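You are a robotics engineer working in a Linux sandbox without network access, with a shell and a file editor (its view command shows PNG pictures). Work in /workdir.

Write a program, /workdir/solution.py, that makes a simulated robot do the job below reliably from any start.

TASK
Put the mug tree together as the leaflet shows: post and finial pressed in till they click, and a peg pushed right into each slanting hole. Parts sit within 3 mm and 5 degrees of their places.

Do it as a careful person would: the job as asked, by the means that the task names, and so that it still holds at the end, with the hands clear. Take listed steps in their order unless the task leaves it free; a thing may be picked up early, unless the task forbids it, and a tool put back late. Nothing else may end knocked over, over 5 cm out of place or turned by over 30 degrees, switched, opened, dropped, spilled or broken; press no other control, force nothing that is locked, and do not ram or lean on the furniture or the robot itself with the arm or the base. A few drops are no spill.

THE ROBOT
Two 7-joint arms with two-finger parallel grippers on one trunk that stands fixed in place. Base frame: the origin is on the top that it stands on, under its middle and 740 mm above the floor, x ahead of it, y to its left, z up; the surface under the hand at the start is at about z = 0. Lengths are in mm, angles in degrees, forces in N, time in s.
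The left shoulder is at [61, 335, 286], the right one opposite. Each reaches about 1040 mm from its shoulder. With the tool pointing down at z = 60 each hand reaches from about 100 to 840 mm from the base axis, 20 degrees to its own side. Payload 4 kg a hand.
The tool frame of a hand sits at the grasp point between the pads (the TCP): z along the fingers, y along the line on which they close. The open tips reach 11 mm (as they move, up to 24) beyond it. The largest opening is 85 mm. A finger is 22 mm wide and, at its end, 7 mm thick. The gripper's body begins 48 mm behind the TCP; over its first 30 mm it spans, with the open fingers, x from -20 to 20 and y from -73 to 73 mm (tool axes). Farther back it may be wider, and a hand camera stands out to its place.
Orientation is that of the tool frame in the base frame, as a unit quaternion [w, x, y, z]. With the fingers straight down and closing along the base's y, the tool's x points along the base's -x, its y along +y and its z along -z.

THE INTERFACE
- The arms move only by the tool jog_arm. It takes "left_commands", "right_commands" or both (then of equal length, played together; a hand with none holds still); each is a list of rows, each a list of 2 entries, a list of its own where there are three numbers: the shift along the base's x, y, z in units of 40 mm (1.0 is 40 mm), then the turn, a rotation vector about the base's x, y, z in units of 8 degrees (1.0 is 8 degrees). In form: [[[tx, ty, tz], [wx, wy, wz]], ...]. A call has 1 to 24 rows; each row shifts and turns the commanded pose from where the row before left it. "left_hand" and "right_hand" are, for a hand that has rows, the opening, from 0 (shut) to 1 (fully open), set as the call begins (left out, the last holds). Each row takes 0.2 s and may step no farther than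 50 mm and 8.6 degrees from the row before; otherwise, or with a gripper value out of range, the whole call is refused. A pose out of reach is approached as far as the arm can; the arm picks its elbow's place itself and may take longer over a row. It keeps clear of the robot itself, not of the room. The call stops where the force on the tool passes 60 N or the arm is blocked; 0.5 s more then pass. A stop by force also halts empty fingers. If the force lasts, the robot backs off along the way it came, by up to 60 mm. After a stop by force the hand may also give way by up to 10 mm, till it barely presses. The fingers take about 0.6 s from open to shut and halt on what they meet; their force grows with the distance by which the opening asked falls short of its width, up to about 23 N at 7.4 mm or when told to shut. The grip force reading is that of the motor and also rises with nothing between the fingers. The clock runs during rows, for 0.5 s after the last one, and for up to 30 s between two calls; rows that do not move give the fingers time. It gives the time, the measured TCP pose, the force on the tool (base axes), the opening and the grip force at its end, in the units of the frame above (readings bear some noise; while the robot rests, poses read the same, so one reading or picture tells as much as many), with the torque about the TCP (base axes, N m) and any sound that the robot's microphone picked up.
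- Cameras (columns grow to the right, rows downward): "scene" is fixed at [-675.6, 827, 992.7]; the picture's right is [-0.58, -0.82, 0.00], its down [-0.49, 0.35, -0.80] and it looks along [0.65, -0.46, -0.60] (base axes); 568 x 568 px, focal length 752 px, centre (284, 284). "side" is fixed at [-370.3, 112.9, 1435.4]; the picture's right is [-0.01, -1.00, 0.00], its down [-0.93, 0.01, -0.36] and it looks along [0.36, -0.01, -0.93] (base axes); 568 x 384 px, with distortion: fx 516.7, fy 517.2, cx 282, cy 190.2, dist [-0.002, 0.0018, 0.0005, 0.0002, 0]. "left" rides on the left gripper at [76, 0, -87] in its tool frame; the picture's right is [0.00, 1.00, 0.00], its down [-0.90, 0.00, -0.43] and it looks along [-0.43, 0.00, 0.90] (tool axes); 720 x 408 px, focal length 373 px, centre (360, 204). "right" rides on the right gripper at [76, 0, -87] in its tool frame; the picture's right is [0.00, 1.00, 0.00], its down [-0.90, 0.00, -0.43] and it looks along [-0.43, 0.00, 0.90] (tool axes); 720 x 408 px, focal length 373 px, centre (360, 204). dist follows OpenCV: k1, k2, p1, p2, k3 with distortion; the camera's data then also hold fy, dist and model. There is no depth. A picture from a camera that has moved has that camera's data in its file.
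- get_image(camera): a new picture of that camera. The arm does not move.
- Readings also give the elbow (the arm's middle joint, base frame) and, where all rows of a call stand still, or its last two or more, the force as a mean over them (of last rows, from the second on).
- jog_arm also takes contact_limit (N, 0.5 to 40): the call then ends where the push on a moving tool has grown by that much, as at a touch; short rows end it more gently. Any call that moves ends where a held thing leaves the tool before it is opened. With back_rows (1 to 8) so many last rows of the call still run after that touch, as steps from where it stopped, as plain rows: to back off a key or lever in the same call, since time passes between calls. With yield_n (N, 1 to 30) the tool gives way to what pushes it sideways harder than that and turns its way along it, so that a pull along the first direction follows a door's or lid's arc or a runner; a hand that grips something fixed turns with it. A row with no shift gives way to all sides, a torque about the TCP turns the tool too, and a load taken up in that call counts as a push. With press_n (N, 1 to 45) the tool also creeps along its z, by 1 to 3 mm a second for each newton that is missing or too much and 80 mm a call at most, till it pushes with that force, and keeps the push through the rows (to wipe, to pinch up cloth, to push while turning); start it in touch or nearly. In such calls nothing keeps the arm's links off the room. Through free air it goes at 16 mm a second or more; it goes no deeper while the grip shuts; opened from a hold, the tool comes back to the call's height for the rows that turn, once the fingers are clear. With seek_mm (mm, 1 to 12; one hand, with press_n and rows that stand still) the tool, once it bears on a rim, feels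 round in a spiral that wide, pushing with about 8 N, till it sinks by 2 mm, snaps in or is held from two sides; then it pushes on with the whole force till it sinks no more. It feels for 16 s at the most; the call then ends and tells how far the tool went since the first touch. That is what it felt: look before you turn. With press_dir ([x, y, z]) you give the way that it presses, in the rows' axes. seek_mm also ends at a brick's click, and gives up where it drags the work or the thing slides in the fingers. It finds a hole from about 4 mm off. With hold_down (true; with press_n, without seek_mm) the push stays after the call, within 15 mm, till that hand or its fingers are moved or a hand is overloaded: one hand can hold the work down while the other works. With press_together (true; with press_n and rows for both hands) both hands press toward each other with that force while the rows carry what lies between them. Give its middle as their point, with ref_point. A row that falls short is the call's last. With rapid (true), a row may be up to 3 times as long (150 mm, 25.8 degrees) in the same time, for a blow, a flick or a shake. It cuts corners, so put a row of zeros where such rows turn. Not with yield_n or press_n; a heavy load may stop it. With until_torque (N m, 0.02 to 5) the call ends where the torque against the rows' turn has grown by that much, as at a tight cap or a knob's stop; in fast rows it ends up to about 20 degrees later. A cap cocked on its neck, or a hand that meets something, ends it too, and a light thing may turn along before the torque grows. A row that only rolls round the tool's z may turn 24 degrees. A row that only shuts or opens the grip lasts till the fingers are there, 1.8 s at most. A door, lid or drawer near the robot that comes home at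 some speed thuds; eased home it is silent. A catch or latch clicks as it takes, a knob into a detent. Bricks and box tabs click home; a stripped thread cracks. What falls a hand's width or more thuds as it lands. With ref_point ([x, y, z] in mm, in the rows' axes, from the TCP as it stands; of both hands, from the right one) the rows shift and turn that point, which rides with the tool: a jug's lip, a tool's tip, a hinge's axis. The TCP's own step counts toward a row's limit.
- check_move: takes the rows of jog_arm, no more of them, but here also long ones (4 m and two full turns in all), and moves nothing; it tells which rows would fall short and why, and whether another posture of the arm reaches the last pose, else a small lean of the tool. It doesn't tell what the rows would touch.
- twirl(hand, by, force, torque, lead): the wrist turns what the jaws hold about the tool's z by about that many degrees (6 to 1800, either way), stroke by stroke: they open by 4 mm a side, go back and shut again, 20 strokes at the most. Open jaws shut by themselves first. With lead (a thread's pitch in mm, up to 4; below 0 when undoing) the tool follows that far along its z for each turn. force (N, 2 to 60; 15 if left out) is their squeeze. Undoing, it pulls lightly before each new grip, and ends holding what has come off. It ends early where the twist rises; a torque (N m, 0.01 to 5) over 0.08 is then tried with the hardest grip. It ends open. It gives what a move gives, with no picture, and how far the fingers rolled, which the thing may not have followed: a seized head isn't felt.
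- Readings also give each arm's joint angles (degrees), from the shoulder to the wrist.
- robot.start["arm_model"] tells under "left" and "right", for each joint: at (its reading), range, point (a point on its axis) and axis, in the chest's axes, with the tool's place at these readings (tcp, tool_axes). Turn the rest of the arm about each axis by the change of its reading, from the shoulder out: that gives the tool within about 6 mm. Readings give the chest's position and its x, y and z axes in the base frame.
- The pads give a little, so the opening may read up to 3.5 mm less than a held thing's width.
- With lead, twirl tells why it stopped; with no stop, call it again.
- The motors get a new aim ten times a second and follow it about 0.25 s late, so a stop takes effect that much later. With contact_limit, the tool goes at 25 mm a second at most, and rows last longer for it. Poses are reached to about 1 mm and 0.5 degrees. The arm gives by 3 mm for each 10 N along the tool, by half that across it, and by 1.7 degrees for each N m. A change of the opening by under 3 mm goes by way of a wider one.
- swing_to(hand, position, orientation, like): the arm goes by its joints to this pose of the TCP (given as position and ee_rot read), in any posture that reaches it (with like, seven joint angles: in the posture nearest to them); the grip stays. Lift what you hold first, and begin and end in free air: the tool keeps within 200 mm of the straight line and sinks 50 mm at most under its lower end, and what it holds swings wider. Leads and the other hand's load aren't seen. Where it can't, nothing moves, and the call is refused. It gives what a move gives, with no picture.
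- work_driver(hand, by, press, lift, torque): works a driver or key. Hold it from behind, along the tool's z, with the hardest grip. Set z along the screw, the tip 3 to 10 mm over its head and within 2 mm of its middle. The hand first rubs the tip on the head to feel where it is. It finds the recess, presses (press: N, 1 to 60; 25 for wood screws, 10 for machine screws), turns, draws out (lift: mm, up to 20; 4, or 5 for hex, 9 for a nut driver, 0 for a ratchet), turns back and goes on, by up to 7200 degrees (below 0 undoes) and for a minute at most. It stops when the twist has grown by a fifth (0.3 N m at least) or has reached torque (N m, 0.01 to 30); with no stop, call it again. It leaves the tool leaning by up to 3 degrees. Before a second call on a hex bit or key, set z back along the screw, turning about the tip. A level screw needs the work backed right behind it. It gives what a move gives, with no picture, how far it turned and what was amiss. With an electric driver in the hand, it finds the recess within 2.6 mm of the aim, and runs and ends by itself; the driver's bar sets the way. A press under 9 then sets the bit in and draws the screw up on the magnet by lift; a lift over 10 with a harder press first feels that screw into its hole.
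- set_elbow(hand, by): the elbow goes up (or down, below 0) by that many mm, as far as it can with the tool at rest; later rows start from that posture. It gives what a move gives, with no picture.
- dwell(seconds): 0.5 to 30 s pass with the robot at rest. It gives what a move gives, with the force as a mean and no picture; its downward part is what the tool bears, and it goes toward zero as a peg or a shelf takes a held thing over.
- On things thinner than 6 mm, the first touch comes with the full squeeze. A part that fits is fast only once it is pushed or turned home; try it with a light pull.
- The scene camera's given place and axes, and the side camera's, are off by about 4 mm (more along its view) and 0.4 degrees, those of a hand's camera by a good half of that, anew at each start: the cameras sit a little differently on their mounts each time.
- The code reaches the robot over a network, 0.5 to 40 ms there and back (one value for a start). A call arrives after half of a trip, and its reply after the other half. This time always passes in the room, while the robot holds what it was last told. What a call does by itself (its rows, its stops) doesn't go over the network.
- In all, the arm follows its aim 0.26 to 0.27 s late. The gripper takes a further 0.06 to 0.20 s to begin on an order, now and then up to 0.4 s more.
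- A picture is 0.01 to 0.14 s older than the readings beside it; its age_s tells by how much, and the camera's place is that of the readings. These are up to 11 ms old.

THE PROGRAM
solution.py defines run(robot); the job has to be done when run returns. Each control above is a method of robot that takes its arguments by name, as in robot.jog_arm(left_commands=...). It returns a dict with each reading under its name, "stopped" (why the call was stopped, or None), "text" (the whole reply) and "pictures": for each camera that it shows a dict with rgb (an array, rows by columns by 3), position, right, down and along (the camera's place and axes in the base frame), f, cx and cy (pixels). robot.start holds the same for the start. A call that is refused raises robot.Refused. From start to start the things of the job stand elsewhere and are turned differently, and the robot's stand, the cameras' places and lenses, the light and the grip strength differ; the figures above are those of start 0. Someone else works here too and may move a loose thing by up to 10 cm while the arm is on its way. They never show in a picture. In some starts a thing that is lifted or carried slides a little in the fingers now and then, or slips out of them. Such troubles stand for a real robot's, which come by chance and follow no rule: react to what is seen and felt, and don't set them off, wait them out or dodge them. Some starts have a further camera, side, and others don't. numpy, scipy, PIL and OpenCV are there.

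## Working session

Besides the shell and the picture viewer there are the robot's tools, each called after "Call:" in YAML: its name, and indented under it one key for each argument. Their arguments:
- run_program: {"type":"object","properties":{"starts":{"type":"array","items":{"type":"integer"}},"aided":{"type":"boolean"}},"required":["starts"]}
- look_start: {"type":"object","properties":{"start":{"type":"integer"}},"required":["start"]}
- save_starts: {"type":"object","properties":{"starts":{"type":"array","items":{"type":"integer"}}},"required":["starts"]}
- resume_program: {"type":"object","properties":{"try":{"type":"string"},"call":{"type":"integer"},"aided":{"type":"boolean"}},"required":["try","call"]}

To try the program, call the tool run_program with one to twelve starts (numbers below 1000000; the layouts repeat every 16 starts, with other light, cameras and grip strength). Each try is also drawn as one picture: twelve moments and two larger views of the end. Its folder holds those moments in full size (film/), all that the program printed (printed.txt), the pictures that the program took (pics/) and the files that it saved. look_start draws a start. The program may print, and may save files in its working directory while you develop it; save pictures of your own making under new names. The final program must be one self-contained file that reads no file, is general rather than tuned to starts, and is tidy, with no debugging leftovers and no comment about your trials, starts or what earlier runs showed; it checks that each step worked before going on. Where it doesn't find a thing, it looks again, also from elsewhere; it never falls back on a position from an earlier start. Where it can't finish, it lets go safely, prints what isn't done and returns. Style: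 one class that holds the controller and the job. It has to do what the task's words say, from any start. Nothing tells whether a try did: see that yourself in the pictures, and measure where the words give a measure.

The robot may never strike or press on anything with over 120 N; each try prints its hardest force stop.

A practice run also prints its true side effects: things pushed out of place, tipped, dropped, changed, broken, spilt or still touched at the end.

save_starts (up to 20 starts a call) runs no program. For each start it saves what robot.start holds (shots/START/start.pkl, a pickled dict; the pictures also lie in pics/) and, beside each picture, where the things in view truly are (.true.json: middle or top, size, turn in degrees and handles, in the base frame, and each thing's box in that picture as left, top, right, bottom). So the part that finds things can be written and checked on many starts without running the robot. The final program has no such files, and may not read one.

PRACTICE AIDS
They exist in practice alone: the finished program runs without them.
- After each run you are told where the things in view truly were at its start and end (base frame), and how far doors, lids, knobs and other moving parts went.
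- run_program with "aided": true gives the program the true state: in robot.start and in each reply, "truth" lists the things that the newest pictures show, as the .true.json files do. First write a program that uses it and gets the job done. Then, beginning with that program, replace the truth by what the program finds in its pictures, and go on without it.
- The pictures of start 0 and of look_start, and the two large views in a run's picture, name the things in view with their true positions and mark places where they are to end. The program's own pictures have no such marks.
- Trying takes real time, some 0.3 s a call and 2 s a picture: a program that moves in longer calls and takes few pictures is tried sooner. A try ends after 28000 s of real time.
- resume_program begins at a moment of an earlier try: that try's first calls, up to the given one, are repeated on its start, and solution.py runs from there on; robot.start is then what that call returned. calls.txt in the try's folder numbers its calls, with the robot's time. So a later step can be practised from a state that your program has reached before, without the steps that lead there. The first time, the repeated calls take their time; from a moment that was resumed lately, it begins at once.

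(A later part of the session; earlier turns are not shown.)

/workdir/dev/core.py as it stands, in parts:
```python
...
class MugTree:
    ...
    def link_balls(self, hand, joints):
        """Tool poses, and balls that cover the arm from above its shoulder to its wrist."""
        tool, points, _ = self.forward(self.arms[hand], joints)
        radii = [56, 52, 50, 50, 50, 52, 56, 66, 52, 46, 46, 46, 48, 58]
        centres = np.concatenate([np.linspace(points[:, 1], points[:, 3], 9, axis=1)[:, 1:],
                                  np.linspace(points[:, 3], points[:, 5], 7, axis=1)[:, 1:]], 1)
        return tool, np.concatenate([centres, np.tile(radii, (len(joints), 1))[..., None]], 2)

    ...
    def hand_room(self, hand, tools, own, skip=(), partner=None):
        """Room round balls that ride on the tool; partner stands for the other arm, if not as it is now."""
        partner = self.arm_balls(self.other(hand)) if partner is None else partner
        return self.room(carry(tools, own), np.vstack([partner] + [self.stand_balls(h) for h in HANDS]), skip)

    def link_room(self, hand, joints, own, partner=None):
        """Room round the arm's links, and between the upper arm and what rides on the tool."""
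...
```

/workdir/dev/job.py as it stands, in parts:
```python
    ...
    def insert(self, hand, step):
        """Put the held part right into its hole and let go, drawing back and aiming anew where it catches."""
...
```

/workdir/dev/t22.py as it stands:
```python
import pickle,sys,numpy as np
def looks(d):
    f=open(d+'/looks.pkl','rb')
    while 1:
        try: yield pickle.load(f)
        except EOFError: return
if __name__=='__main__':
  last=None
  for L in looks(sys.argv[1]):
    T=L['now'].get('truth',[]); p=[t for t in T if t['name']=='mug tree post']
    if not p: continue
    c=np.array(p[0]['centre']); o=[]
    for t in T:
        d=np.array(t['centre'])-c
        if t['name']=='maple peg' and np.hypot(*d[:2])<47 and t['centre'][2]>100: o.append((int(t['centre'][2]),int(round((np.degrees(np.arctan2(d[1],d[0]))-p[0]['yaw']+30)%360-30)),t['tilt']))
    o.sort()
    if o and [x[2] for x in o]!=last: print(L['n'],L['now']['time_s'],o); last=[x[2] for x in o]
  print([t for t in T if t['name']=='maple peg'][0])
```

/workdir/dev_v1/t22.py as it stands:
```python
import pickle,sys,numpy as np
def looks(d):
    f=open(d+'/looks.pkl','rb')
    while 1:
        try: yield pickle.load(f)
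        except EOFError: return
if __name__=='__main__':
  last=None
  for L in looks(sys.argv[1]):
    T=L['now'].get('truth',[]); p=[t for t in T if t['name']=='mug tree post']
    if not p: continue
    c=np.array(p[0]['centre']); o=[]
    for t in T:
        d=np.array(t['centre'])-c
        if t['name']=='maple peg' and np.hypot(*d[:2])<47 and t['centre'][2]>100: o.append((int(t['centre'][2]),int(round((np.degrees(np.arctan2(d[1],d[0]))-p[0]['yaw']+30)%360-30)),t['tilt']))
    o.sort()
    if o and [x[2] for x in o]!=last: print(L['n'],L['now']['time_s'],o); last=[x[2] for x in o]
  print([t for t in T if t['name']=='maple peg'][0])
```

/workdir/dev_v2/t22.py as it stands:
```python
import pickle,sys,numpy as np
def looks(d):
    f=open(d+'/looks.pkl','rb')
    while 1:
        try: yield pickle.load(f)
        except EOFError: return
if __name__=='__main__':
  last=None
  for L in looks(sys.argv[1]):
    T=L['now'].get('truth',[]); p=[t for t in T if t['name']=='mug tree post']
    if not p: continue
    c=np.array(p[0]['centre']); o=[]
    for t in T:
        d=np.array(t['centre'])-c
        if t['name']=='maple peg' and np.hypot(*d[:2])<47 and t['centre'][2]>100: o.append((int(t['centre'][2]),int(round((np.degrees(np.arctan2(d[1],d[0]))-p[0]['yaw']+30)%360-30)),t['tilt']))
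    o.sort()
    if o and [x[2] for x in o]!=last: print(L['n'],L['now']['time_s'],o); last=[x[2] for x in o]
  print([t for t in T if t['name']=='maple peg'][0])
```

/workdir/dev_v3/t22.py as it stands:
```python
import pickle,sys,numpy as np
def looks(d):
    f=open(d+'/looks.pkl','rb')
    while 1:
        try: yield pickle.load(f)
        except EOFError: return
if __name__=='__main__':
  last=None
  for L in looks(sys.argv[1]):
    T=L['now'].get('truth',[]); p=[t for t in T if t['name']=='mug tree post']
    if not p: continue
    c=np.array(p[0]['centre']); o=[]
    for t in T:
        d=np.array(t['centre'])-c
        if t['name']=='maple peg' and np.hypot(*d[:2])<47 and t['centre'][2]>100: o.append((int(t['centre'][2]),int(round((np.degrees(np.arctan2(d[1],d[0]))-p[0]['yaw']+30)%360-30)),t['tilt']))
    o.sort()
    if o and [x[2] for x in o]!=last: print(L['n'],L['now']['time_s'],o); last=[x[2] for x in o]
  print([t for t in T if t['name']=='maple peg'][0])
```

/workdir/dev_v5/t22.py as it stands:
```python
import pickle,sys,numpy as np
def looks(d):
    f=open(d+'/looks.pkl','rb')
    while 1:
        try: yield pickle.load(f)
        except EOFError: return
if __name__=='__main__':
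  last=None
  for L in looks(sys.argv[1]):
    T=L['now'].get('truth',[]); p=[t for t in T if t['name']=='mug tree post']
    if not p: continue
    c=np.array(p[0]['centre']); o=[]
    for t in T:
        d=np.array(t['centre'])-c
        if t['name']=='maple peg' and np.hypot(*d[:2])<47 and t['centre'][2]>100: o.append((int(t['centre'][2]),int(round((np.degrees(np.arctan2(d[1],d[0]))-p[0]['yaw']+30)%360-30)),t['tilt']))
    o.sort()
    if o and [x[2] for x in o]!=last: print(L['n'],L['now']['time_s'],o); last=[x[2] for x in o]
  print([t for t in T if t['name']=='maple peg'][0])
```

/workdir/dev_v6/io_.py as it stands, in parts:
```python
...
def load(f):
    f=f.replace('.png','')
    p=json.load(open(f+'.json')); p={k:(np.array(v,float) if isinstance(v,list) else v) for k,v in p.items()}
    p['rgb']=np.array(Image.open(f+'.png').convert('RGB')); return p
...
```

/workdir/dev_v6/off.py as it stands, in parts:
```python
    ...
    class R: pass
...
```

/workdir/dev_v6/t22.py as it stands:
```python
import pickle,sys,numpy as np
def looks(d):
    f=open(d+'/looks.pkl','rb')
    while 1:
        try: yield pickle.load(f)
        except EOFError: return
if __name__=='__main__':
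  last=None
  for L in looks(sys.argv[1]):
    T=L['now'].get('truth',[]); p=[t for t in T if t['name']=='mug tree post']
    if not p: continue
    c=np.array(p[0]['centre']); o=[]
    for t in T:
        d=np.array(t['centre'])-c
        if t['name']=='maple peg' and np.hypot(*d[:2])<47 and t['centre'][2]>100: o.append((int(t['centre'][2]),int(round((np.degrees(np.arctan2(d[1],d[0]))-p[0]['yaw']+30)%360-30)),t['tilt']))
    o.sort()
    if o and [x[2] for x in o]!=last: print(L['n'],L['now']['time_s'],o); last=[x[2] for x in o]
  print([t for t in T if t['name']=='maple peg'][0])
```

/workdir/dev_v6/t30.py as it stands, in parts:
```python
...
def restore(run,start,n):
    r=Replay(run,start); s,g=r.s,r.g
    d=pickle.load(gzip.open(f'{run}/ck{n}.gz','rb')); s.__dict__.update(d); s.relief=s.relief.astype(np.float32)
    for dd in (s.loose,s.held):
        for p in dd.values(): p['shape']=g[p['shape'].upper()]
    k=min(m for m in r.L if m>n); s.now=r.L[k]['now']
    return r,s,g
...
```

```bash
cd /workdir && grep -n "cand finial" runs/037_start64/log.txt | cut -c1-260; sed -n 1075,1092p runs/037_start64/log.txt | cut -c1-300; grep -n -E "fit[0-9]+ \[[0-9]+\] finial" runs/037_start64/log.txt | cut -c1-220
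```

```text
37:  cand finial [(1.38, [-1.0, -145.0, 1.0], 1.0), (1.31, [1.0, -144.0, 3.0], 1.0), (0.88, [-30.0, -143.0, 17.0], 0.1), (0.81, [21.0, -144.0, 27.0], -0.2), (0.8, [20.0, -146.0, 24.0], -0.1), (0.78, [-26.0, -144.0, 20.0], 0.2), (0.52, [104.0, 238.0, 8.0], 1.0)
97:  cand finial [(1.34, [-1.0, -145.0, 0.0], 1.0), (1.32, [-0.0, -145.0, 4.0], 1.0), (0.84, [-29.0, -152.0, 21.0], -0.1), (0.83, [25.0, -137.0, 33.0], -0.2), (0.8, [17.0, -141.0, 22.0], -0.2), (0.74, [-27.0, -151.0, 24.0], 0.0), (0.55, [-13.0, 377.0, 9.0], 1.
187:  cand finial [(1.32, [-1.0, -145.0, 1.0], 1.0), (1.31, [-1.0, -145.0, 3.0], 1.0), (0.86, [27.0, -145.0, 36.0], -0.2), (0.81, [-22.0, -147.0, 27.0], 0.1), (0.74, [24.0, -131.0, 31.0], -0.1), (0.72, [-30.0, -154.0, 20.0], -0.1), (0.42, [-9.0, 229.0, 7.0], 1
322:  cand finial [(1.37, [-1.0, -145.0, 1.0], 1.0), (1.35, [-1.0, -145.0, 2.0], 1.0), (0.81, [-27.0, -159.0, 13.0], 0.2), (0.79, [28.0, -139.0, 33.0], -0.1), (0.79, [-30.0, -151.0, 21.0], -0.0), (0.7, [14.0, -134.0, 23.0], -0.2), (0.36, [79.0, 131.0, 7.0], 0.
429:  cand finial [(1.02, [-1.0, -145.0, 1.0], 1.0), (1.0, [1.0, -145.0, 4.0], 1.0), (0.57, [2.0, -107.0, 14.0], -0.0), (0.47, [6.0, -108.0, 19.0], -0.1), (0.44, [-1.0, -158.0, 23.0], -0.1), (0.41, [4.0, -155.0, 13.0], 0.0)]
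486:  cand finial [(0.75, [-22.0, -156.0, -2.0], 1.0), (0.47, [-13.0, -156.0, 7.0], 1.0), (0.42, [286.0, -104.0, 9.0], 0.0), (0.39, [269.0, -60.0, 6.0], 0.0)]
591:  cand finial [(0.73, [-21.0, -156.0, -1.0], 1.0), (0.52, [-12.0, -154.0, 7.0], 1.0), (0.41, [257.0, 217.0, 6.0], 0.1), (0.39, [240.0, 262.0, 9.0], -0.0), (0.37, [243.0, 232.0, 8.0], 1.0), (0.3, [241.0, 252.0, 28.0], -0.1)]
733:  cand finial [(0.93, [-19.0, -155.0, -1.0], 1.0), (0.61, [-10.0, -150.0, 7.0], 1.0), (0.57, [-14.0, 352.0, 7.0], 1.0), (0.39, [258.0, 128.0, 7.0], 0.1), (0.36, [257.0, 171.0, 10.0], -0.1)]
838:  cand finial [(0.72, [-16.0, -154.0, -1.0], 1.0), (0.6, [-11.0, -152.0, 7.0], 1.0), (0.44, [65.0, 192.0, 1.0], 1.0), (0.43, [81.0, 192.0, 25.0], 0.1), (0.4, [39.0, 212.0, 26.0], 0.0), (0.37, [79.0, 194.0, 12.0], -0.0), (0.35, [43.0, 215.0, 20.0], -0.1)]
946:  cand finial [(0.88, [-17.0, -154.0, -1.0], 1.0), (0.73, [-12.0, -149.0, 8.0], 1.0), (0.44, [114.0, 189.0, 1.0], 1.0), (0.44, [100.0, 204.0, 28.0], -0.1), (0.4, [128.0, 162.0, 23.0], 0.1), (0.39, [115.0, 190.0, 8.0], 1.0), (0.38, [103.0, 199.0, 26.0], -0.
1151:  cand finial [(0.7, [-16.0, -150.0, -0.0], 1.0), (0.64, [-16.0, -158.0, 8.0], 1.0)]
1219:  cand finial [(0.68, [-16.0, -151.0, 0.0], 1.0), (0.65, [-11.0, -149.0, 7.0], 1.0)]
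1298:  cand finial [(0.78, [-18.0, -156.0, 1.0], 1.0), (0.76, [-15.0, -155.0, 7.0], 1.0)]
1368:  cand finial [(0.79, [-18.0, -152.0, 0.0], 1.0), (0.73, [-12.0, -149.0, 7.0], 1.0)]
1436:  cand finial [(0.77, [-18.0, -155.0, -1.0], 1.0), (0.76, [-13.0, -154.0, 7.0], 1.0)]
1506:  cand finial [(0.67, [-18.0, -155.0, -1.0], 1.0), (0.6, [-12.0, -154.0, 7.0], 1.0), (0.48, [-13.0, 335.0, 0.0], 1.0)]
1573:  cand finial [(0.75, [-19.0, -156.0, 1.0], 1.0), (0.64, [-13.0, -157.0, 7.0], 1.0)]
1642:  cand finial [(0.75, [-18.0, -153.0, -0.0], 1.0), (0.65, [-12.0, -153.0, 7.0], 1.0), (0.55, [-20.0, 390.0, 1.0], 1.0), (0.51, [-15.0, 385.0, 9.0], 1.0)]
1715:  cand finial [(1.2, [-7.0, -140.0, 17.0], -0.1), (1.11, [-39.0, -174.0, 14.0], 0.2), (0.85, [-16.0, -154.0, 1.0], 1.0), (0.72, [-11.0, -157.0, 7.0], 1.0), (0.47, [-23.0, 650.0, 9.0], 1.0)]
  judge middle peg 1 OK  [0.4 0.3 0.2] sag 3.75 aside +0.34 TRUE tilt 59 roll +6.8 tree [(-0.1)]
  judge middle peg 2 OK  [0.5 0.1 0. ] sag 3.58 aside +0.31 TRUE tilt 58 roll +2.1 tree [(-0.1)]
  judge upper peg 1 OK  [ 0.5 -0.3 -0.3] sag 3.50 aside +0.90 TRUE tilt 58 roll -0.2 tree [(-0.1)]
  judge upper peg 2 OK  [ 0.4 -0.1 -0.2] sag 3.38 aside -1.02 TRUE tilt 58 roll +1.9 tree [(-0.1)]
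< carry_out cpu 16.0
> carry_out finial call 867 t=1752.6
> fetch finial call 867 t=1752.6
CHOOSE finial 3 []
  plan finial 1 left 28 lean 29 tilt 0.01 chances 2 cost 2.3
    868 jog_a l left_hand=0.56 t=1757.1 [320.3, 376.8, 429.7] F [0.2, -0.5, 0.1] o 48.5 q [-11, -7, -1, 90, 0, 96, 56]  
  best left take the finial [2.28 2.28 2.3 ] 4 4
    869 swing l t=1760.8 [355.3, 90.1, 371.0] F [0.0, -0.3, 0.1] o 48.5 q [26, 13, -1, 82, -14, 92, -3]  
    870 swing l t=1764.5 [118.8, -155.5, 281.5] F [-0.4, 0.0, -0.9] o 48.5 q [68, 33, 2, 73, -28, 88, -61]  
    871 swing l t=1766.9 [9.6, -153.9, 90.2] F [0.5, 0.0, -0.7] o 48.5 q [77, 43, -1, 95, -36, 55, -54]  
  fit117 [873] finial [ -18.2 -149.7   -1.7] el 89.6 az -98.3 yaw 0.1 share 0.20/86 d [-0.78  3.97 -0.49 -0.15  0.17  0.01] err [4.8 6.2 7.8] 84 -35.0
FAILED fetch the finial is not where it was
< carry_out cpu 1.4
  best left stand aside [0.96 0.97 1.03] 48 96
1089:  fit117 [873] finial [ -18.2 -149.7   -1.7] el 89.6 az -98.3 yaw 0.1 share 0.20/86 d [-0.78  3.97 -0.49 -0.15  0.17  0.01] err [4.8 6.2 7.8] 84 -35.0
1162:  fit121 [934] finial [ -16.7 -149.7   -0.2] el 89.3 az -26.9 yaw 0.0 share 0.11/95 d [-0.11  0.44 -0.05 -0.25  0.33  0.04] err [6.5 6.2 9.3] 84 -35.0
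1230:  fit125 [990] finial [ -28.5 -159.8    0.6] el 88.4 az -34.3 yaw -149.8 share 0.43/72 d [-12.38  -8.48   0.22  -0.48   0.93   0.21] err [-5.  -4.2 10.1] 84 -35.0
1308:  fit129 [1056] finial [ -24.  -154.1    1.3] el 88.4 az -92.4 yaw 180.0 share 0.11/72 d [-5.64  1.95 -0.12  0.05  0.06  0.01] err [-0.1  3.2 10.8] 94 -43.0
1380:  fit133 [1115] finial [ -18.  -150.8   -0. ] el 89.8 az -111.2 yaw 0.0 share 0.18/83 d [-0.57  0.96 -0.06 -0.27 -0.27 -0.01] err [6.  7.1 9.5] 94 -43.0
1447:  fit137 [1170] finial [ -24.  -157.2   -1. ] el 88.5 az -57.8 yaw -150.0 share 0.18/67 d [-5.89 -1.92 -0.13  0.03  0.04  0.  ] err [0.3 0.3 8.5] 94 -43.0
1516:  fit141 [1227] finial [ -18.7 -151.2   -0.8] el 88.5 az -94.2 yaw -0.1 share 0.19/85 d [-0.43  3.42 -0.03  0.7  -0.5  -0.1 ] err [5.3 6.1 8.7] 94 -43.0
1583:  fit145 [1282] finial [ -22.7 -155.     0.8] el 88.8 az -86.9 yaw 180.0 share 0.11/72 d [-4.21  1.14 -0.01 -0.13  0.05  0.01] err [ 1.3  2.5 10.3] 94 -43.0
1653:  fit149 [1340] finial [ -24.6 -156.8   -0.3] el 87.9 az -44.5 yaw -150.0 share 0.21/72 d [-6.46 -3.56  0.07  0.5   0.72  0.04] err [-0.   0.6  9.1] 94 -43.0
```

```bash
cd /workdir && python3 - <<'E'
import json,glob
for l in (12,):
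    fs=glob.glob(f'/workdir/shots/{l}/**/*.true.json',recursive=True)
    seen={}
    for f in fs:
        d=json.load(open(f)); T=d if isinstance(d,list) else d.get('things',d)
        for t in T: seen[(t['name'],tuple(t.get('centre',t.get('top',[]))))]=t
    print(l)
    for k,t in seen.items():
        print('  ',{a:b for a,b in t.items() if a not in('box',)})
E
ls runs/037_start76/film runs/037_start76/*.png 2>/dev/null | head; ls shots/12 shots/12/pics
```

```text
12
   {'name': 'mug tree foot', 'centre': [206.0, 32.0, 11.0], 'size': [132.0, 132.0, 22.0], 'yaw': -108.0, 'tilt': 0, 'foot_top_z': [0.0, 22.0]}
   {'name': 'maple peg', 'centre': [169.0, 222.0, 45.0], 'size': [16.0, 16.0, 89.0], 'yaw': -82.0, 'tilt': 0, 'foot_top_z': [0.0, 89.0]}
   {'name': 'maple peg', 'centre': [176.0, 169.0, 45.0], 'size': [16.0, 16.0, 89.0], 'yaw': -82.0, 'tilt': 0, 'foot_top_z': [0.0, 89.0]}
   {'name': 'maple peg', 'centre': [223.0, 230.0, 45.0], 'size': [16.0, 16.0, 89.0], 'yaw': -82.0, 'tilt': 0, 'foot_top_z': [0.0, 89.0]}
   {'name': 'maple peg', 'centre': [231.0, 176.0, 45.0], 'size': [16.0, 16.0, 89.0], 'yaw': -82.0, 'tilt': 0, 'foot_top_z': [0.0, 89.0]}
   {'name': 'maple peg', 'centre': [277.0, 238.0, 45.0], 'size': [16.0, 16.0, 89.0], 'yaw': -82.0, 'tilt': 0, 'foot_top_z': [0.0, 89.0]}
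   {'name': 'maple peg', 'centre': [285.0, 184.0, 45.0], 'size': [16.0, 16.0, 89.0], 'yaw': -82.0, 'tilt': 0, 'foot_top_z': [0.0, 89.0]}
   {'name': 'mug tree post', 'centre': [256.0, -152.0, 120.0], 'size': [44.0, 44.0, 240.0], 'yaw': -147.0, 'tilt': 0, 'foot_top_z': [0.0, 240.0]}
   {'name': 'maple finial', 'centre': [26.0, -145.0, 32.0], 'size': [28.0, 28.0, 47.0], 'yaw': -97.0, 'tilt': 0, 'foot_top_z': [8.0, 55.0]}
   {'name': 'leaflet', 'centre': [495.0, 57.0, 133.0], 'size': [420.0, 193.0, 265.0], 'yaw': -94.0, 'tilt': 0, 'foot_top_z': [0.0, 265.0]}
   {'name': 'yellow pen blank', 'centre': [255.0, 420.0, 40.0], 'size': [20.0, 20.0, 44.0], 'yaw': -90.0, 'tilt': 0, 'foot_top_z': [18.0, 62.0]}
   {'name': 'dowel board', 'centre': [227.0, 203.0, 9.0], 'size': [100.0, 160.0, 18.0], 'yaw': -82.0, 'tilt': 0, 'foot_top_z': [0.0, 18.0]}
   {'name': 'end bushing', 'centre': [207.0, 420.0, 27.0], 'size': [16.0, 16.0, 18.0], 'yaw': -90.0, 'tilt': 180, 'foot_top_z': [18.0, 36.0]}
   {'name': 'knurled mandrel nut', 'centre': [198.0, 345.0, 8.0], 'size': [24.0, 24.0, 16.0], 'yaw': -90.0, 'tilt': 0, 'foot_top_z': [0.0, 16.0]}
   {'name': 'leaflet', 'centre': [447.0, 570.0, 133.0], 'size': [420.0, 193.0, 265.0], 'yaw': -90.0, 'tilt': 0, 'foot_top_z': [0.0, 265.0]}
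   {'name': 'black spacer', 'centre': [159.0, 420.0, 25.0], 'size': [15.0, 15.0, 14.0], 'yaw': -90.0, 'tilt': 0, 'foot_top_z': [18.0, 32.0]}
runs/037_start76/film.png

runs/037_start76/film:
00_0s.png
01_57s.png
02_111s.png
03_201s.png
04_322s.png
05_512s.png
06_710s.png
shots/12:
pics
start.pkl

shots/12/pics:
000_left.json
000_left.png
000_left.true.json
000_right.json
000_right.png
000_right.true.json
000_scene.json
000_scene.png
000_scene.true.json
000_side.json
000_side.png
000_side.true.json
```

```bash
cd /workdir/dev && cat rp.py && cat > t43.py <<'E'
from t30 import *
run='/workdir/runs/037_start76'
r,s,g=restore(run,12,172); X,Y,Z=g['X'],g['Y'],g['Z']
s.now=dict(s.now); s.now['left_opening']=24.7
q0=np.array([-50, 27, 33, 112, 149, -69, -37.]); q=np.array([-49, 29, 30, 110, 150, -71, -34.]); q1=q-[ -6.78,-10.69,29.83,-22.98,14.44,-20.94,-19.76]
for t in np.linspace(0,1,11):
    j=(q0+(q1-q0)*t)[None]; T,L=s.link_balls('left',j); B=g['carry'](T[0],g['hand_balls'](24.7))
    k=(B[:,2]-B[:,3]).argmin(); m=(L[0,:,2]-L[0,:,3]).argmin()
    print(round(t,1),T[0,:3,3].round(),T[0,:3,2].round(2),T[0,:3,0].round(2),'low',B[k].round(),L[0,m].round(),'room',s.hand_room('left',T,g['hand_balls'](24.7)).round(1),s.link_room('left',j,g['hand_balls'](24.7)).round(1))
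E
python3 t43.py
```

```text
"""replay of views from a run"""
from off import *
from t22 import looks
import gzip
class Replay:
    def __init__(s,run,start=0):
        s.run=run; s.L={L['n']:L for L in looks(run)}; s.g,s.s=offline(start,'core','see','find','job')
        s.files=sorted(f for f in glob.glob(run+'/pics/*.png') if not os.path.basename(f).startswith('000')); s.files.sort(key=lambda f:int(os.path.basename(f).split('_')[0]))
    def at(r,n):
        s,g,L=r.s,r.g,r.L[n]; s.now=L['now']; s.__dict__.update(pickle.loads(pickle.dumps(L['state'])))
        s.held={h:dict(shape=g[a.upper()],grasp=G,width=16,opening=36) for h,(a,G) in L['held'].items()}
        if s.tree is not None: s.set_tree(s.tree)
        return s
    def pic(r,n):
        k=sorted(r.L).index(n); return load(r.files[k])
    def view(r,n):
        keep=r.s.now; r.s.now=r.L[n]['now']; v=r.s.view(r.L[n]['hand'],r.pic(n)); r.s.now=keep; v['n']=n; return v
0.0 [233. 600. 159.] [ 0.21 -0.36 -0.91] [ 0.69 -0.61  0.39] low [243. 609. 138.   4.] [ 71. 352. 333.  56.] room [103.1] [152.7]
0.1 [251. 577. 145.] [ 0.2  -0.39 -0.9 ] [ 0.64 -0.64  0.43] low [262. 584. 123.   4.] [ 72. 353. 332.  56.] room [109.2] [152.6]
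0.2 [266. 551. 132.] [ 0.19 -0.43 -0.88] [ 0.58 -0.67  0.46] low [278. 557. 110.   4.] [ 73. 353. 331.  56.] room [101.8] [152.5]
0.3 [279. 525. 119.] [ 0.18 -0.47 -0.86] [ 0.53 -0.69  0.49] low [292. 529.  98.   4.] [ 74. 354. 331.  56.] room [73.9] [152.3]
0.4 [290. 497. 109.] [ 0.17 -0.51 -0.84] [ 0.47 -0.71  0.52] low [303. 500.  87.   4.] [ 75. 354. 330.  56.] room [48.] [152.2]
0.5 [297. 468. 100.] [ 0.15 -0.55 -0.82] [ 0.41 -0.72  0.56] low [311. 469.  79.   4.] [ 76. 355. 330.  56.] room [28.] [152.]
0.6 [302. 438.  92.] [ 0.13 -0.58 -0.8 ] [ 0.36 -0.73  0.59] low [317. 438.  71.   4.] [ 77. 355. 329.  56.] room [19.6] [151.9]
0.7 [304. 408.  87.] [ 0.11 -0.62 -0.78] [ 0.3  -0.73  0.62] low [319. 406.  66.   4.] [272. 599. 328.  58.] room [19.4] [146.6]
0.8 [304. 378.  82.] [ 0.08 -0.65 -0.76] [ 0.25 -0.72  0.65] low [319. 374.  62.   4.] [279. 579. 316.  58.] room [25.1] [137.6]
0.9 [301. 348.  80.] [ 0.05 -0.68 -0.73] [ 0.19 -0.71  0.67] low [316. 343.  60.   4.] [285. 558. 306.  58.] room [25.9] [131.]
1.0 [295. 319.  79.] [ 0.02 -0.71 -0.71] [ 0.14 -0.7   0.7 ] low [310. 312.  59.   4.] [289. 537. 298.  58.] room [19.8] [126.5]
```

View /workdir/shots/12/pics/000_scene.png

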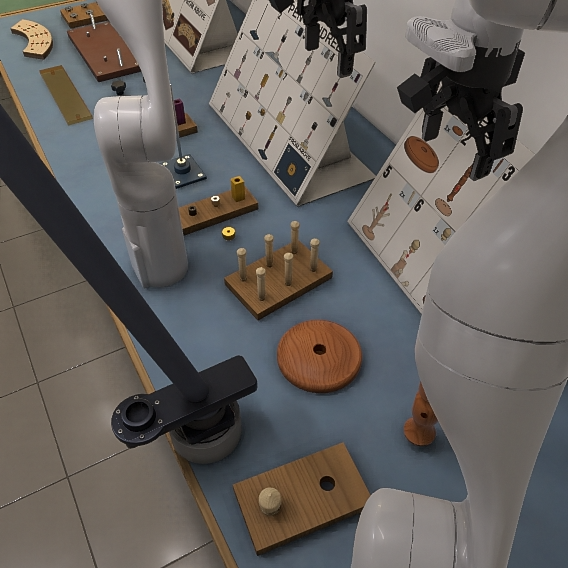

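View /workdir/shots/12/pics/000_side.png

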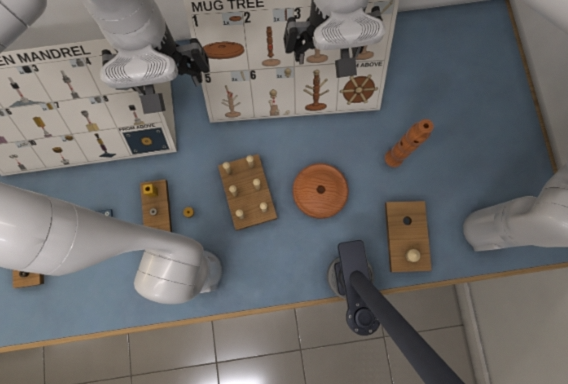

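```bash
cd /workdir && python3 - <<'E'
import json,glob,collections
out=collections.defaultdict(set)
for l in range(16):
    for f in glob.glob(f'/workdir/shots/{l}/**/*.true.json',recursive=True):
        d=json.load(open(f)); T=d if isinstance(d,list) else d.get('things',d)
        for t in T:
            if not t['name'].startswith(('mug','maple','dowel board','post board')) and not (t['name']=='leaflet' and abs(t['centre'][1])<200):
                out[(t['name'],tuple(t['centre']),tuple(t['foot_top_z']))].add(l)
for k,v in sorted(out.items(),key=lambda kv:-kv[0][2][1]): print(k,sorted(v))
E
python3 - <<'E'
import pickle,sys
sys.path.insert(0,'/workdir/dev')
from t22 import looks
import collections
out=collections.Counter()
import glob
for run in glob.glob('/workdir/runs/03[3-7]_start*'):
  try:
    for L in looks(run):
        for t in L['now'].get('truth',[]):
            if t['foot_top_z'][1]>75 and not t['name'].startswith(('mug','maple','leaflet')): out[(t['name'],tuple(t['centre']),tuple(t['foot_top_z']),int(run.split('start')[1])%16)]+=1
  except Exception as e: print(run,e)
for k,v in sorted(out.items()): print(k,v)
E
```

```text
('leaflet', (447.0, 570.0, 133.0), (0.0, 265.0)) [0, 1, 2, 3, 4, 5, 6, 7, 8, 9, 10, 11, 12, 13]
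('leaflet', (397.0, 570.0, 133.0), (0.0, 265.0)) [14]
('leaflet', (449.0, -496.0, 133.0), (0.0, 265.0)) [15]
('purple pen blank', (255.0, 720.0, 44.0), (18.0, 70.0)) [0, 2, 9, 11]
('yellow pen blank', (255.0, 420.0, 40.0), (18.0, 62.0)) [0, 1, 2, 3, 4, 5, 6, 7, 8, 10, 11, 12, 13]
('yellow pen blank', (205.0, 420.0, 40.0), (18.0, 62.0)) [14]
('yellow pen blank', (255.0, -80.0, 40.0), (18.0, 62.0)) [15]
('right peg board', (183.0, 420.0, 20.0), (0.0, 40.0)) [0, 1, 3, 4, 5, 6, 7, 9, 10, 11, 13]
('left peg board', (183.0, 720.0, 20.0), (0.0, 40.0)) [11]
('right peg board', (133.0, 420.0, 20.0), (0.0, 40.0)) [14]
('right peg board', (183.0, -80.0, 20.0), (0.0, 40.0)) [15]
('end bushing', (207.0, 420.0, 27.0), (18.0, 36.0)) [0, 1, 2, 3, 4, 5, 6, 7, 8, 10, 12, 13]
('end bushing', (157.0, 420.0, 27.0), (18.0, 36.0)) [14]
('end bushing', (207.0, -80.0, 27.0), (18.0, 36.0)) [15]
('black spacer', (159.0, 420.0, 25.0), (18.0, 32.0)) [0, 1, 3, 4, 6, 7, 12, 13]
('black spacer', (159.0, -80.0, 25.0), (18.0, 32.0)) [15]
('nylon washer', (111.0, 420.0, 29.0), (26.0, 31.0)) [9]
('knurled mandrel nut', (198.0, 345.0, 8.0), (0.0, 16.0)) [1, 2, 4, 5, 6, 7, 9, 10, 11, 12]
('knurled mandrel nut', (198.0, -155.0, 8.0), (0.0, 16.0)) [15]
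```

```bash
cd /workdir && python3 - <<'E'
import json,numpy as np
c=json.load(open('shots/12/pics/000_scene.json')); print(c)
P=np.array(c['position']); R=np.array([c['right'],c['down'],c['along']]).T
def ray(u,v): return R@np.array([(u-c['cx'])/c['f'],(v-c['cy'])/c['f'],1])
d=ray(181,165); b=P+d*(8-P[2])/d[2]; print(b)
d=ray(172,82); t=np.linalg.lstsq(d[:2,None],(b-P)[:2],rcond=None)[0]; print(P+d*t)
E
cat dev/plan.py; nproc
```

```text
{'position': [-101.7, -410.1, 768.7], 'right': [0.878, -0.4787, 0.0], 'down': [-0.3555, -0.6521, -0.6696], 'along': [0.3206, 0.5879, -0.7427], 'f': 595.1, 'cx': 284.0, 'cy': 284.0, 'age_s': 0.128}
[197.83523471 590.94054043   8.        ]
[204.87802513 588.77895241 196.24310836]
"""offline kinematic regression: python3 plan.py seed0 seed1"""
import os
os.environ['OMP_NUM_THREADS']=os.environ['OPENBLAS_NUM_THREADS']='1'
from off import *
import gzip, traceback, io, contextlib
SRC=os.environ.get('SRC','/workdir/dev')
g={}; exec(compile(''.join(open(f'{SRC}/{f}.py').read() for f in ('head','shapes','core','see','find','job')),'src','exec'),g)
globals().update({k:v for k,v in g.items() if not k.startswith('__')})
Failed=g.get('Failed',RuntimeError)
def layouts():
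    out={}
    for r in sorted(glob.glob('/workdir/cks/*.gz')): out[int(os.path.basename(r)[:-3])]=r
    return out
class Sim(MugTree):
    verbose=0
    def setup(s,ck,seed,jitter):
        rng=s.rng=np.random.default_rng(seed); s.random=np.random.default_rng(seed+1)
        d=pickle.load(gzip.open(ck,'rb')); s.ck=d; s.events=[]; s.true_in=set(); s.nroute=0; s.worst={}
        k=rng.integers((-4,-12),(7,13))*jitter; s.off=np.array([k[0]*CELL,k[1]*CELL,0])
        s.true_relief=ndimage.shift(d['relief'].astype(np.float32),(k[0],k[1],0),order=0,mode='nearest')
        s.true_loose={n:dict(shape=g[p['shape'].upper()],frame=shifted(p['frame'],s.off)) for n,p in d['loose'].items()}
        s.true_tree=shifted(d['tree'],s.off); s.true_bounds=d['bounds']+(0,max(-s.off[1],0),max(s.off[1],0)); s.yawed=False
        stands=np.vstack([s.stand_balls(h) for h in HANDS]); s.relief=None
        b=np.vstack([carry(s.true_tree,TRUNK['balls'])]+[carry(p['frame'],p['shape']['balls']) for p in s.true_loose.values()])
        return s.room(b[None],stands,['table'])[0]>8 or not jitter
    def ev(s,*a):
        s.events.append(' '.join(map(str,a)))
        if s.verbose: print('  !!',*a)
    def look(s,hand): return dict(hand=hand,given=s.tool(hand)@rigid(CAMERA_AXES,CAMERA_AT))
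    def both_views(s,at_once=False): return [s.look(h) for h in HANDS]
    def past_tree(s,v): return v
    def fit(s,views,bodies,*a,**k): return [b['frame'] for b in bodies],[1]*len(bodies)
    def measure(s,*a,**k): pass
    def chart(s,views): s.fence(s.true_bounds[0],-s.true_bounds[1],s.true_bounds[2]); return None,None
    def find_foot(s,v,gr): return (s.true_tree if s.tree is None else s.tree)[:3,3]
    def set_relief(s,h): s.relief=s.true_relief
    def find_parts(s,v,gr):
        for n,p in s.true_loose.items(): s.note(n,p['shape'],p['frame'])
        return True
    def locate_tree(s,views,span=0,learn=False):
        if 'post' in s.done and not s.yawed: s.yawed=True; s.tree=s.tree@rigid(turn(Z,s.rng.uniform(0,360)))
        s.set_tree(s.tree)
    def in_hole(s,views,step):
        if step not in s.true_in: return None
        if step in PEG_STEPS and (step in s.sagging): return s.rest(step,1.4)
        return s.rest(step)
    def press(s,hand,step):
        s.heard='snap'; return super().press(hand,step) or True
    def insert(s,hand,step):
        n=s.held[hand]['name']; r=super().insert(hand,step); s.true_in.add(step); s.true_loose.pop(n,None)
        s.sagging=getattr(s,'sagging',set())-{step}
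        if s.rng.random()<0.06: s.sagging.add(step)
        if step=='finial' and s.rng.random()<0.5: s.sagging.add(PEG_STEPS[s.rng.integers(6)])
        return r
    def take(s,hand,tool,width,opening,what): s.robot.width=width-1; return super().take(hand,tool,width,opening,what)
    def route(s,hand,goal,*a,**k):
        t=time.process_time(); r=super().route(hand,goal,*a,**k); s.nroute+=1
        s.rt=getattr(s,'rt',Counter()); s.rt[a[0],r is not None]+=1; s.rtime=getattr(s,'rtime',0)+time.process_time()-t
        if r is None and a[0]==2: s.ev('noroute',hand,s.purpose,f'{time.process_time()-t:.0f}s')
        return r
    def swing_to_best(s,h,j,c,p,*a,**k):
        s.purpose=p; c=np.array(c); key=p.split(' the ')[0]; s.worst[key]=min(s.worst.get(key,999),int(np.isfinite(c).sum()))
        if s.verbose: print('  best',h,p,np.sort(c)[:3],np.isfinite(c).sum(),len(c))
        try:
            r=super().swing_to_best(h,j,c,p,*a,**k)
            if key=='watch from' and s.held: s.wcost=max(getattr(s,'wcost',0),c[r])
            return r
        except Failed:
            s.ev('NOWAY',h,p,getattr(s,'step',''),np.isfinite(c).sum()); 
            if not os.path.exists(f'/tmp/fail_{s.tag}.pkl'): pickle.dump((s.now,{k:v for k,v in s.__dict__.items() if k not in('robot','ck','true_relief')},h,j,c,p),open(f'/tmp/fail_{s.tag}.pkl','wb'))
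            raise
    def carry_out(s,step):
        s.step=step
        if s.verbose: print('>',step)
        return super().carry_out(step)
    def turn_tree(s):
        b=s.tree.copy(); r=super().turn_tree()
        if abs(b-s.tree).max()>0.01: s.turns=getattr(s,'turns',0)+1
        return r
class Fake2(Fake):
    width=0
    def jog_arm(s,**k):
        o={h:k.pop(h+'_hand') for h in HANDS if h+'_hand' in k}; super().jog_arm(**k)
        for h,v in o.items(): s.now[h+'_opening']=85*v if v else s.width
        for h in HANDS:
            if h+'_commands' in k and s.m.slack(h,np.array(s.now[h+'_joint angles']))<-10: s.m.ev('limit',h,s.m.purpose,np.round(s.now[h+'_joint angles']))
        return s.now
def trial(seed,verbose=0):
    L=layouts(); lay=sorted(L)[seed%len(L)]; t=time.process_time()
    for k in range(50):
        R=Fake2(lay); s=Sim(R); R.m=s; s.verbose=verbose; s.tag=seed
        if s.setup(L[lay],seed*100+k,seed>=len(L)): break
    if os.path.exists(f'/tmp/fail_{seed}.pkl'): os.remove(f'/tmp/fail_{seed}.pkl')
    out=io.StringIO()
    with contextlib.redirect_stdout(sys.stdout if verbose else out):
        try: s.assemble()
        except Exception: print(traceback.format_exc())
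    txt=out.getvalue().strip().split('\n')
    print(f"{seed:4d} L{lay:2d} tree {s.true_tree[:2,3].round()} {'OK  ' if len(s.done)==8 else 'FAIL'} swings {R.nswing} turns {getattr(s,'turns',0)} cpu {time.process_time()-t:.0f} route {s.rtime:.0f}s {[(s.rt[e,True],s.rt[e,False]) for e in range(3)]} watch {s.worst.get('watch from')} {s.wcost:.1f}",txt[:-1][:4] or '',s.events[:6] or '',flush=True)
    return s
if __name__=='__main__':
    if sys.argv[1]=='v': trial(int(sys.argv[2]),1)
    elif sys.argv[1]=='l':
        for seed in sys.argv[2:]: trial(int(seed))
    else:
        for seed in range(*map(int,sys.argv[1:])): trial(seed)
2
```

```bash
cd /workdir && python3 - <<'E'
import json,numpy as np,cv2,glob
out=[]
for f in sorted(glob.glob('runs/037_start76/pics/*_left.json')):
    c=json.load(open(f)); P=np.array(c['position']); R=np.array([c['right'],c['down'],c['along']])
    def px(p):
        l=R@(np.array(p)-P); return np.array([c['cx'],c['cy']])+c['f']*l[:2]/l[2],l[2]
    a,za=px((200,590,0)); b,zb=px((200,590,200))
    if min(za,zb)>50 and all(15<q[0]<705 and 15<q[1]<393 for q in(a,b)):
        im=cv2.imread(f[:-4]+'png')
        for z in range(0,260,50): cv2.circle(im,tuple(int(v) for v in px((200,590,z))[0]),2,(0,0,255),-1)
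        cv2.putText(im,f[-14:],(5,20),0,0.6,(0,255,0)); out.append(im)
print(len(out))
out=out[::max(1,len(out)//4)][:4]
out+=[out[0]*0]*(4-len(out))
cv2.imwrite('/tmp/a.png',np.vstack([np.hstack(out[:2]),np.hstack(out[2:])]))
E
```

```text
1
```

View /tmp/a.png

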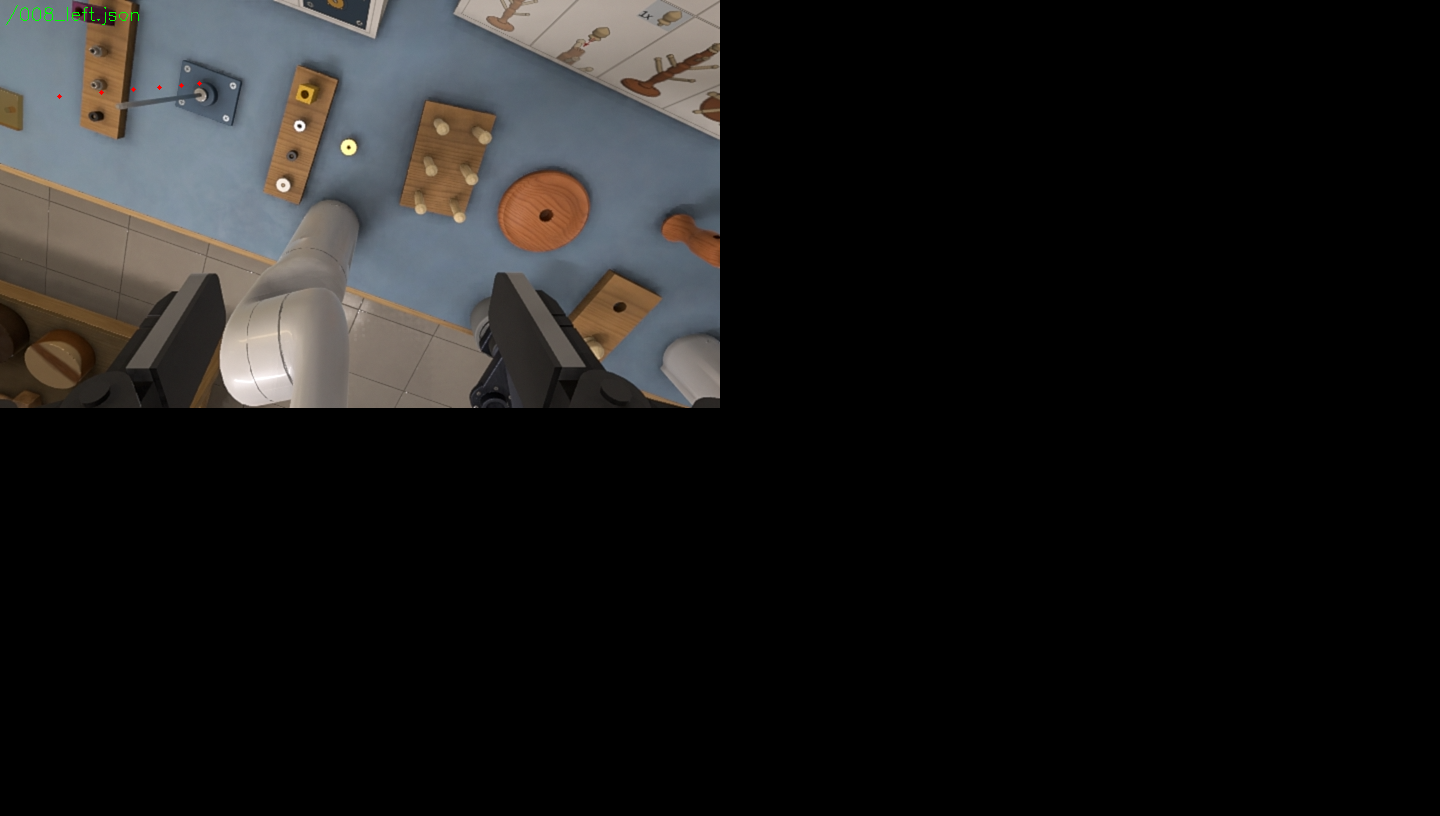

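```bash
cd /workdir && python3 - <<'E'
import json,numpy as np,cv2,glob
def ray(f,u,v):
    c=json.load(open(f)); P=np.array(c['position']); R=np.array([c['right'],c['down'],c['along']]).T
    d=R@np.array([(u-c['cx'])/c['f'],(v-c['cy'])/c['f'],1]); return P,d/np.linalg.norm(d)
def tri(rs):
    A=sum(np.eye(3)-np.outer(d,d) for _,d in rs); b=sum((np.eye(3)-np.outer(d,d))@P for P,d in rs); x=np.linalg.solve(A,b)
    return x.round(1),[np.linalg.norm(np.cross(x-P,d)).round(1) for P,d in rs]
print(tri([ray('shots/12/pics/000_scene.json',172,82),ray('runs/037_start76/pics/008_left.json',119,106)]))
print(tri([ray('shots/12/pics/000_scene.json',181,163),ray('runs/037_start76/pics/008_left.json',202,95)]))
im=cv2.imread('shots/12/pics/000_scene.png')[40:220,120:260]; a=cv2.resize(im,None,fx=4,fy=4,interpolation=cv2.INTER_CUBIC)
im=cv2.imread('runs/037_start76/pics/008_left.png')[10:190,80:260]; b=cv2.resize(im,None,fx=4,fy=4,interpolation=cv2.INTER_CUBIC)
cv2.imwrite('/tmp/a.png',np.hstack([a,b]))
E
grep -n -i -E "side effect|pushed|touched|changed" runs/037_start76/*.txt | head -5; ls runs/037_start76 | grep -v -E "^ck|^fit"
```

```text
(array([197. , 563.2, 210.9]), [np.float64(0.0), np.float64(0.0)])
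(array([192.3, 569.4,  28.9]), [np.float64(0.3), np.float64(0.3)])
calls.txt
film
film.png
log.txt
looks.pkl
pics
printed.txt
solution.py
```

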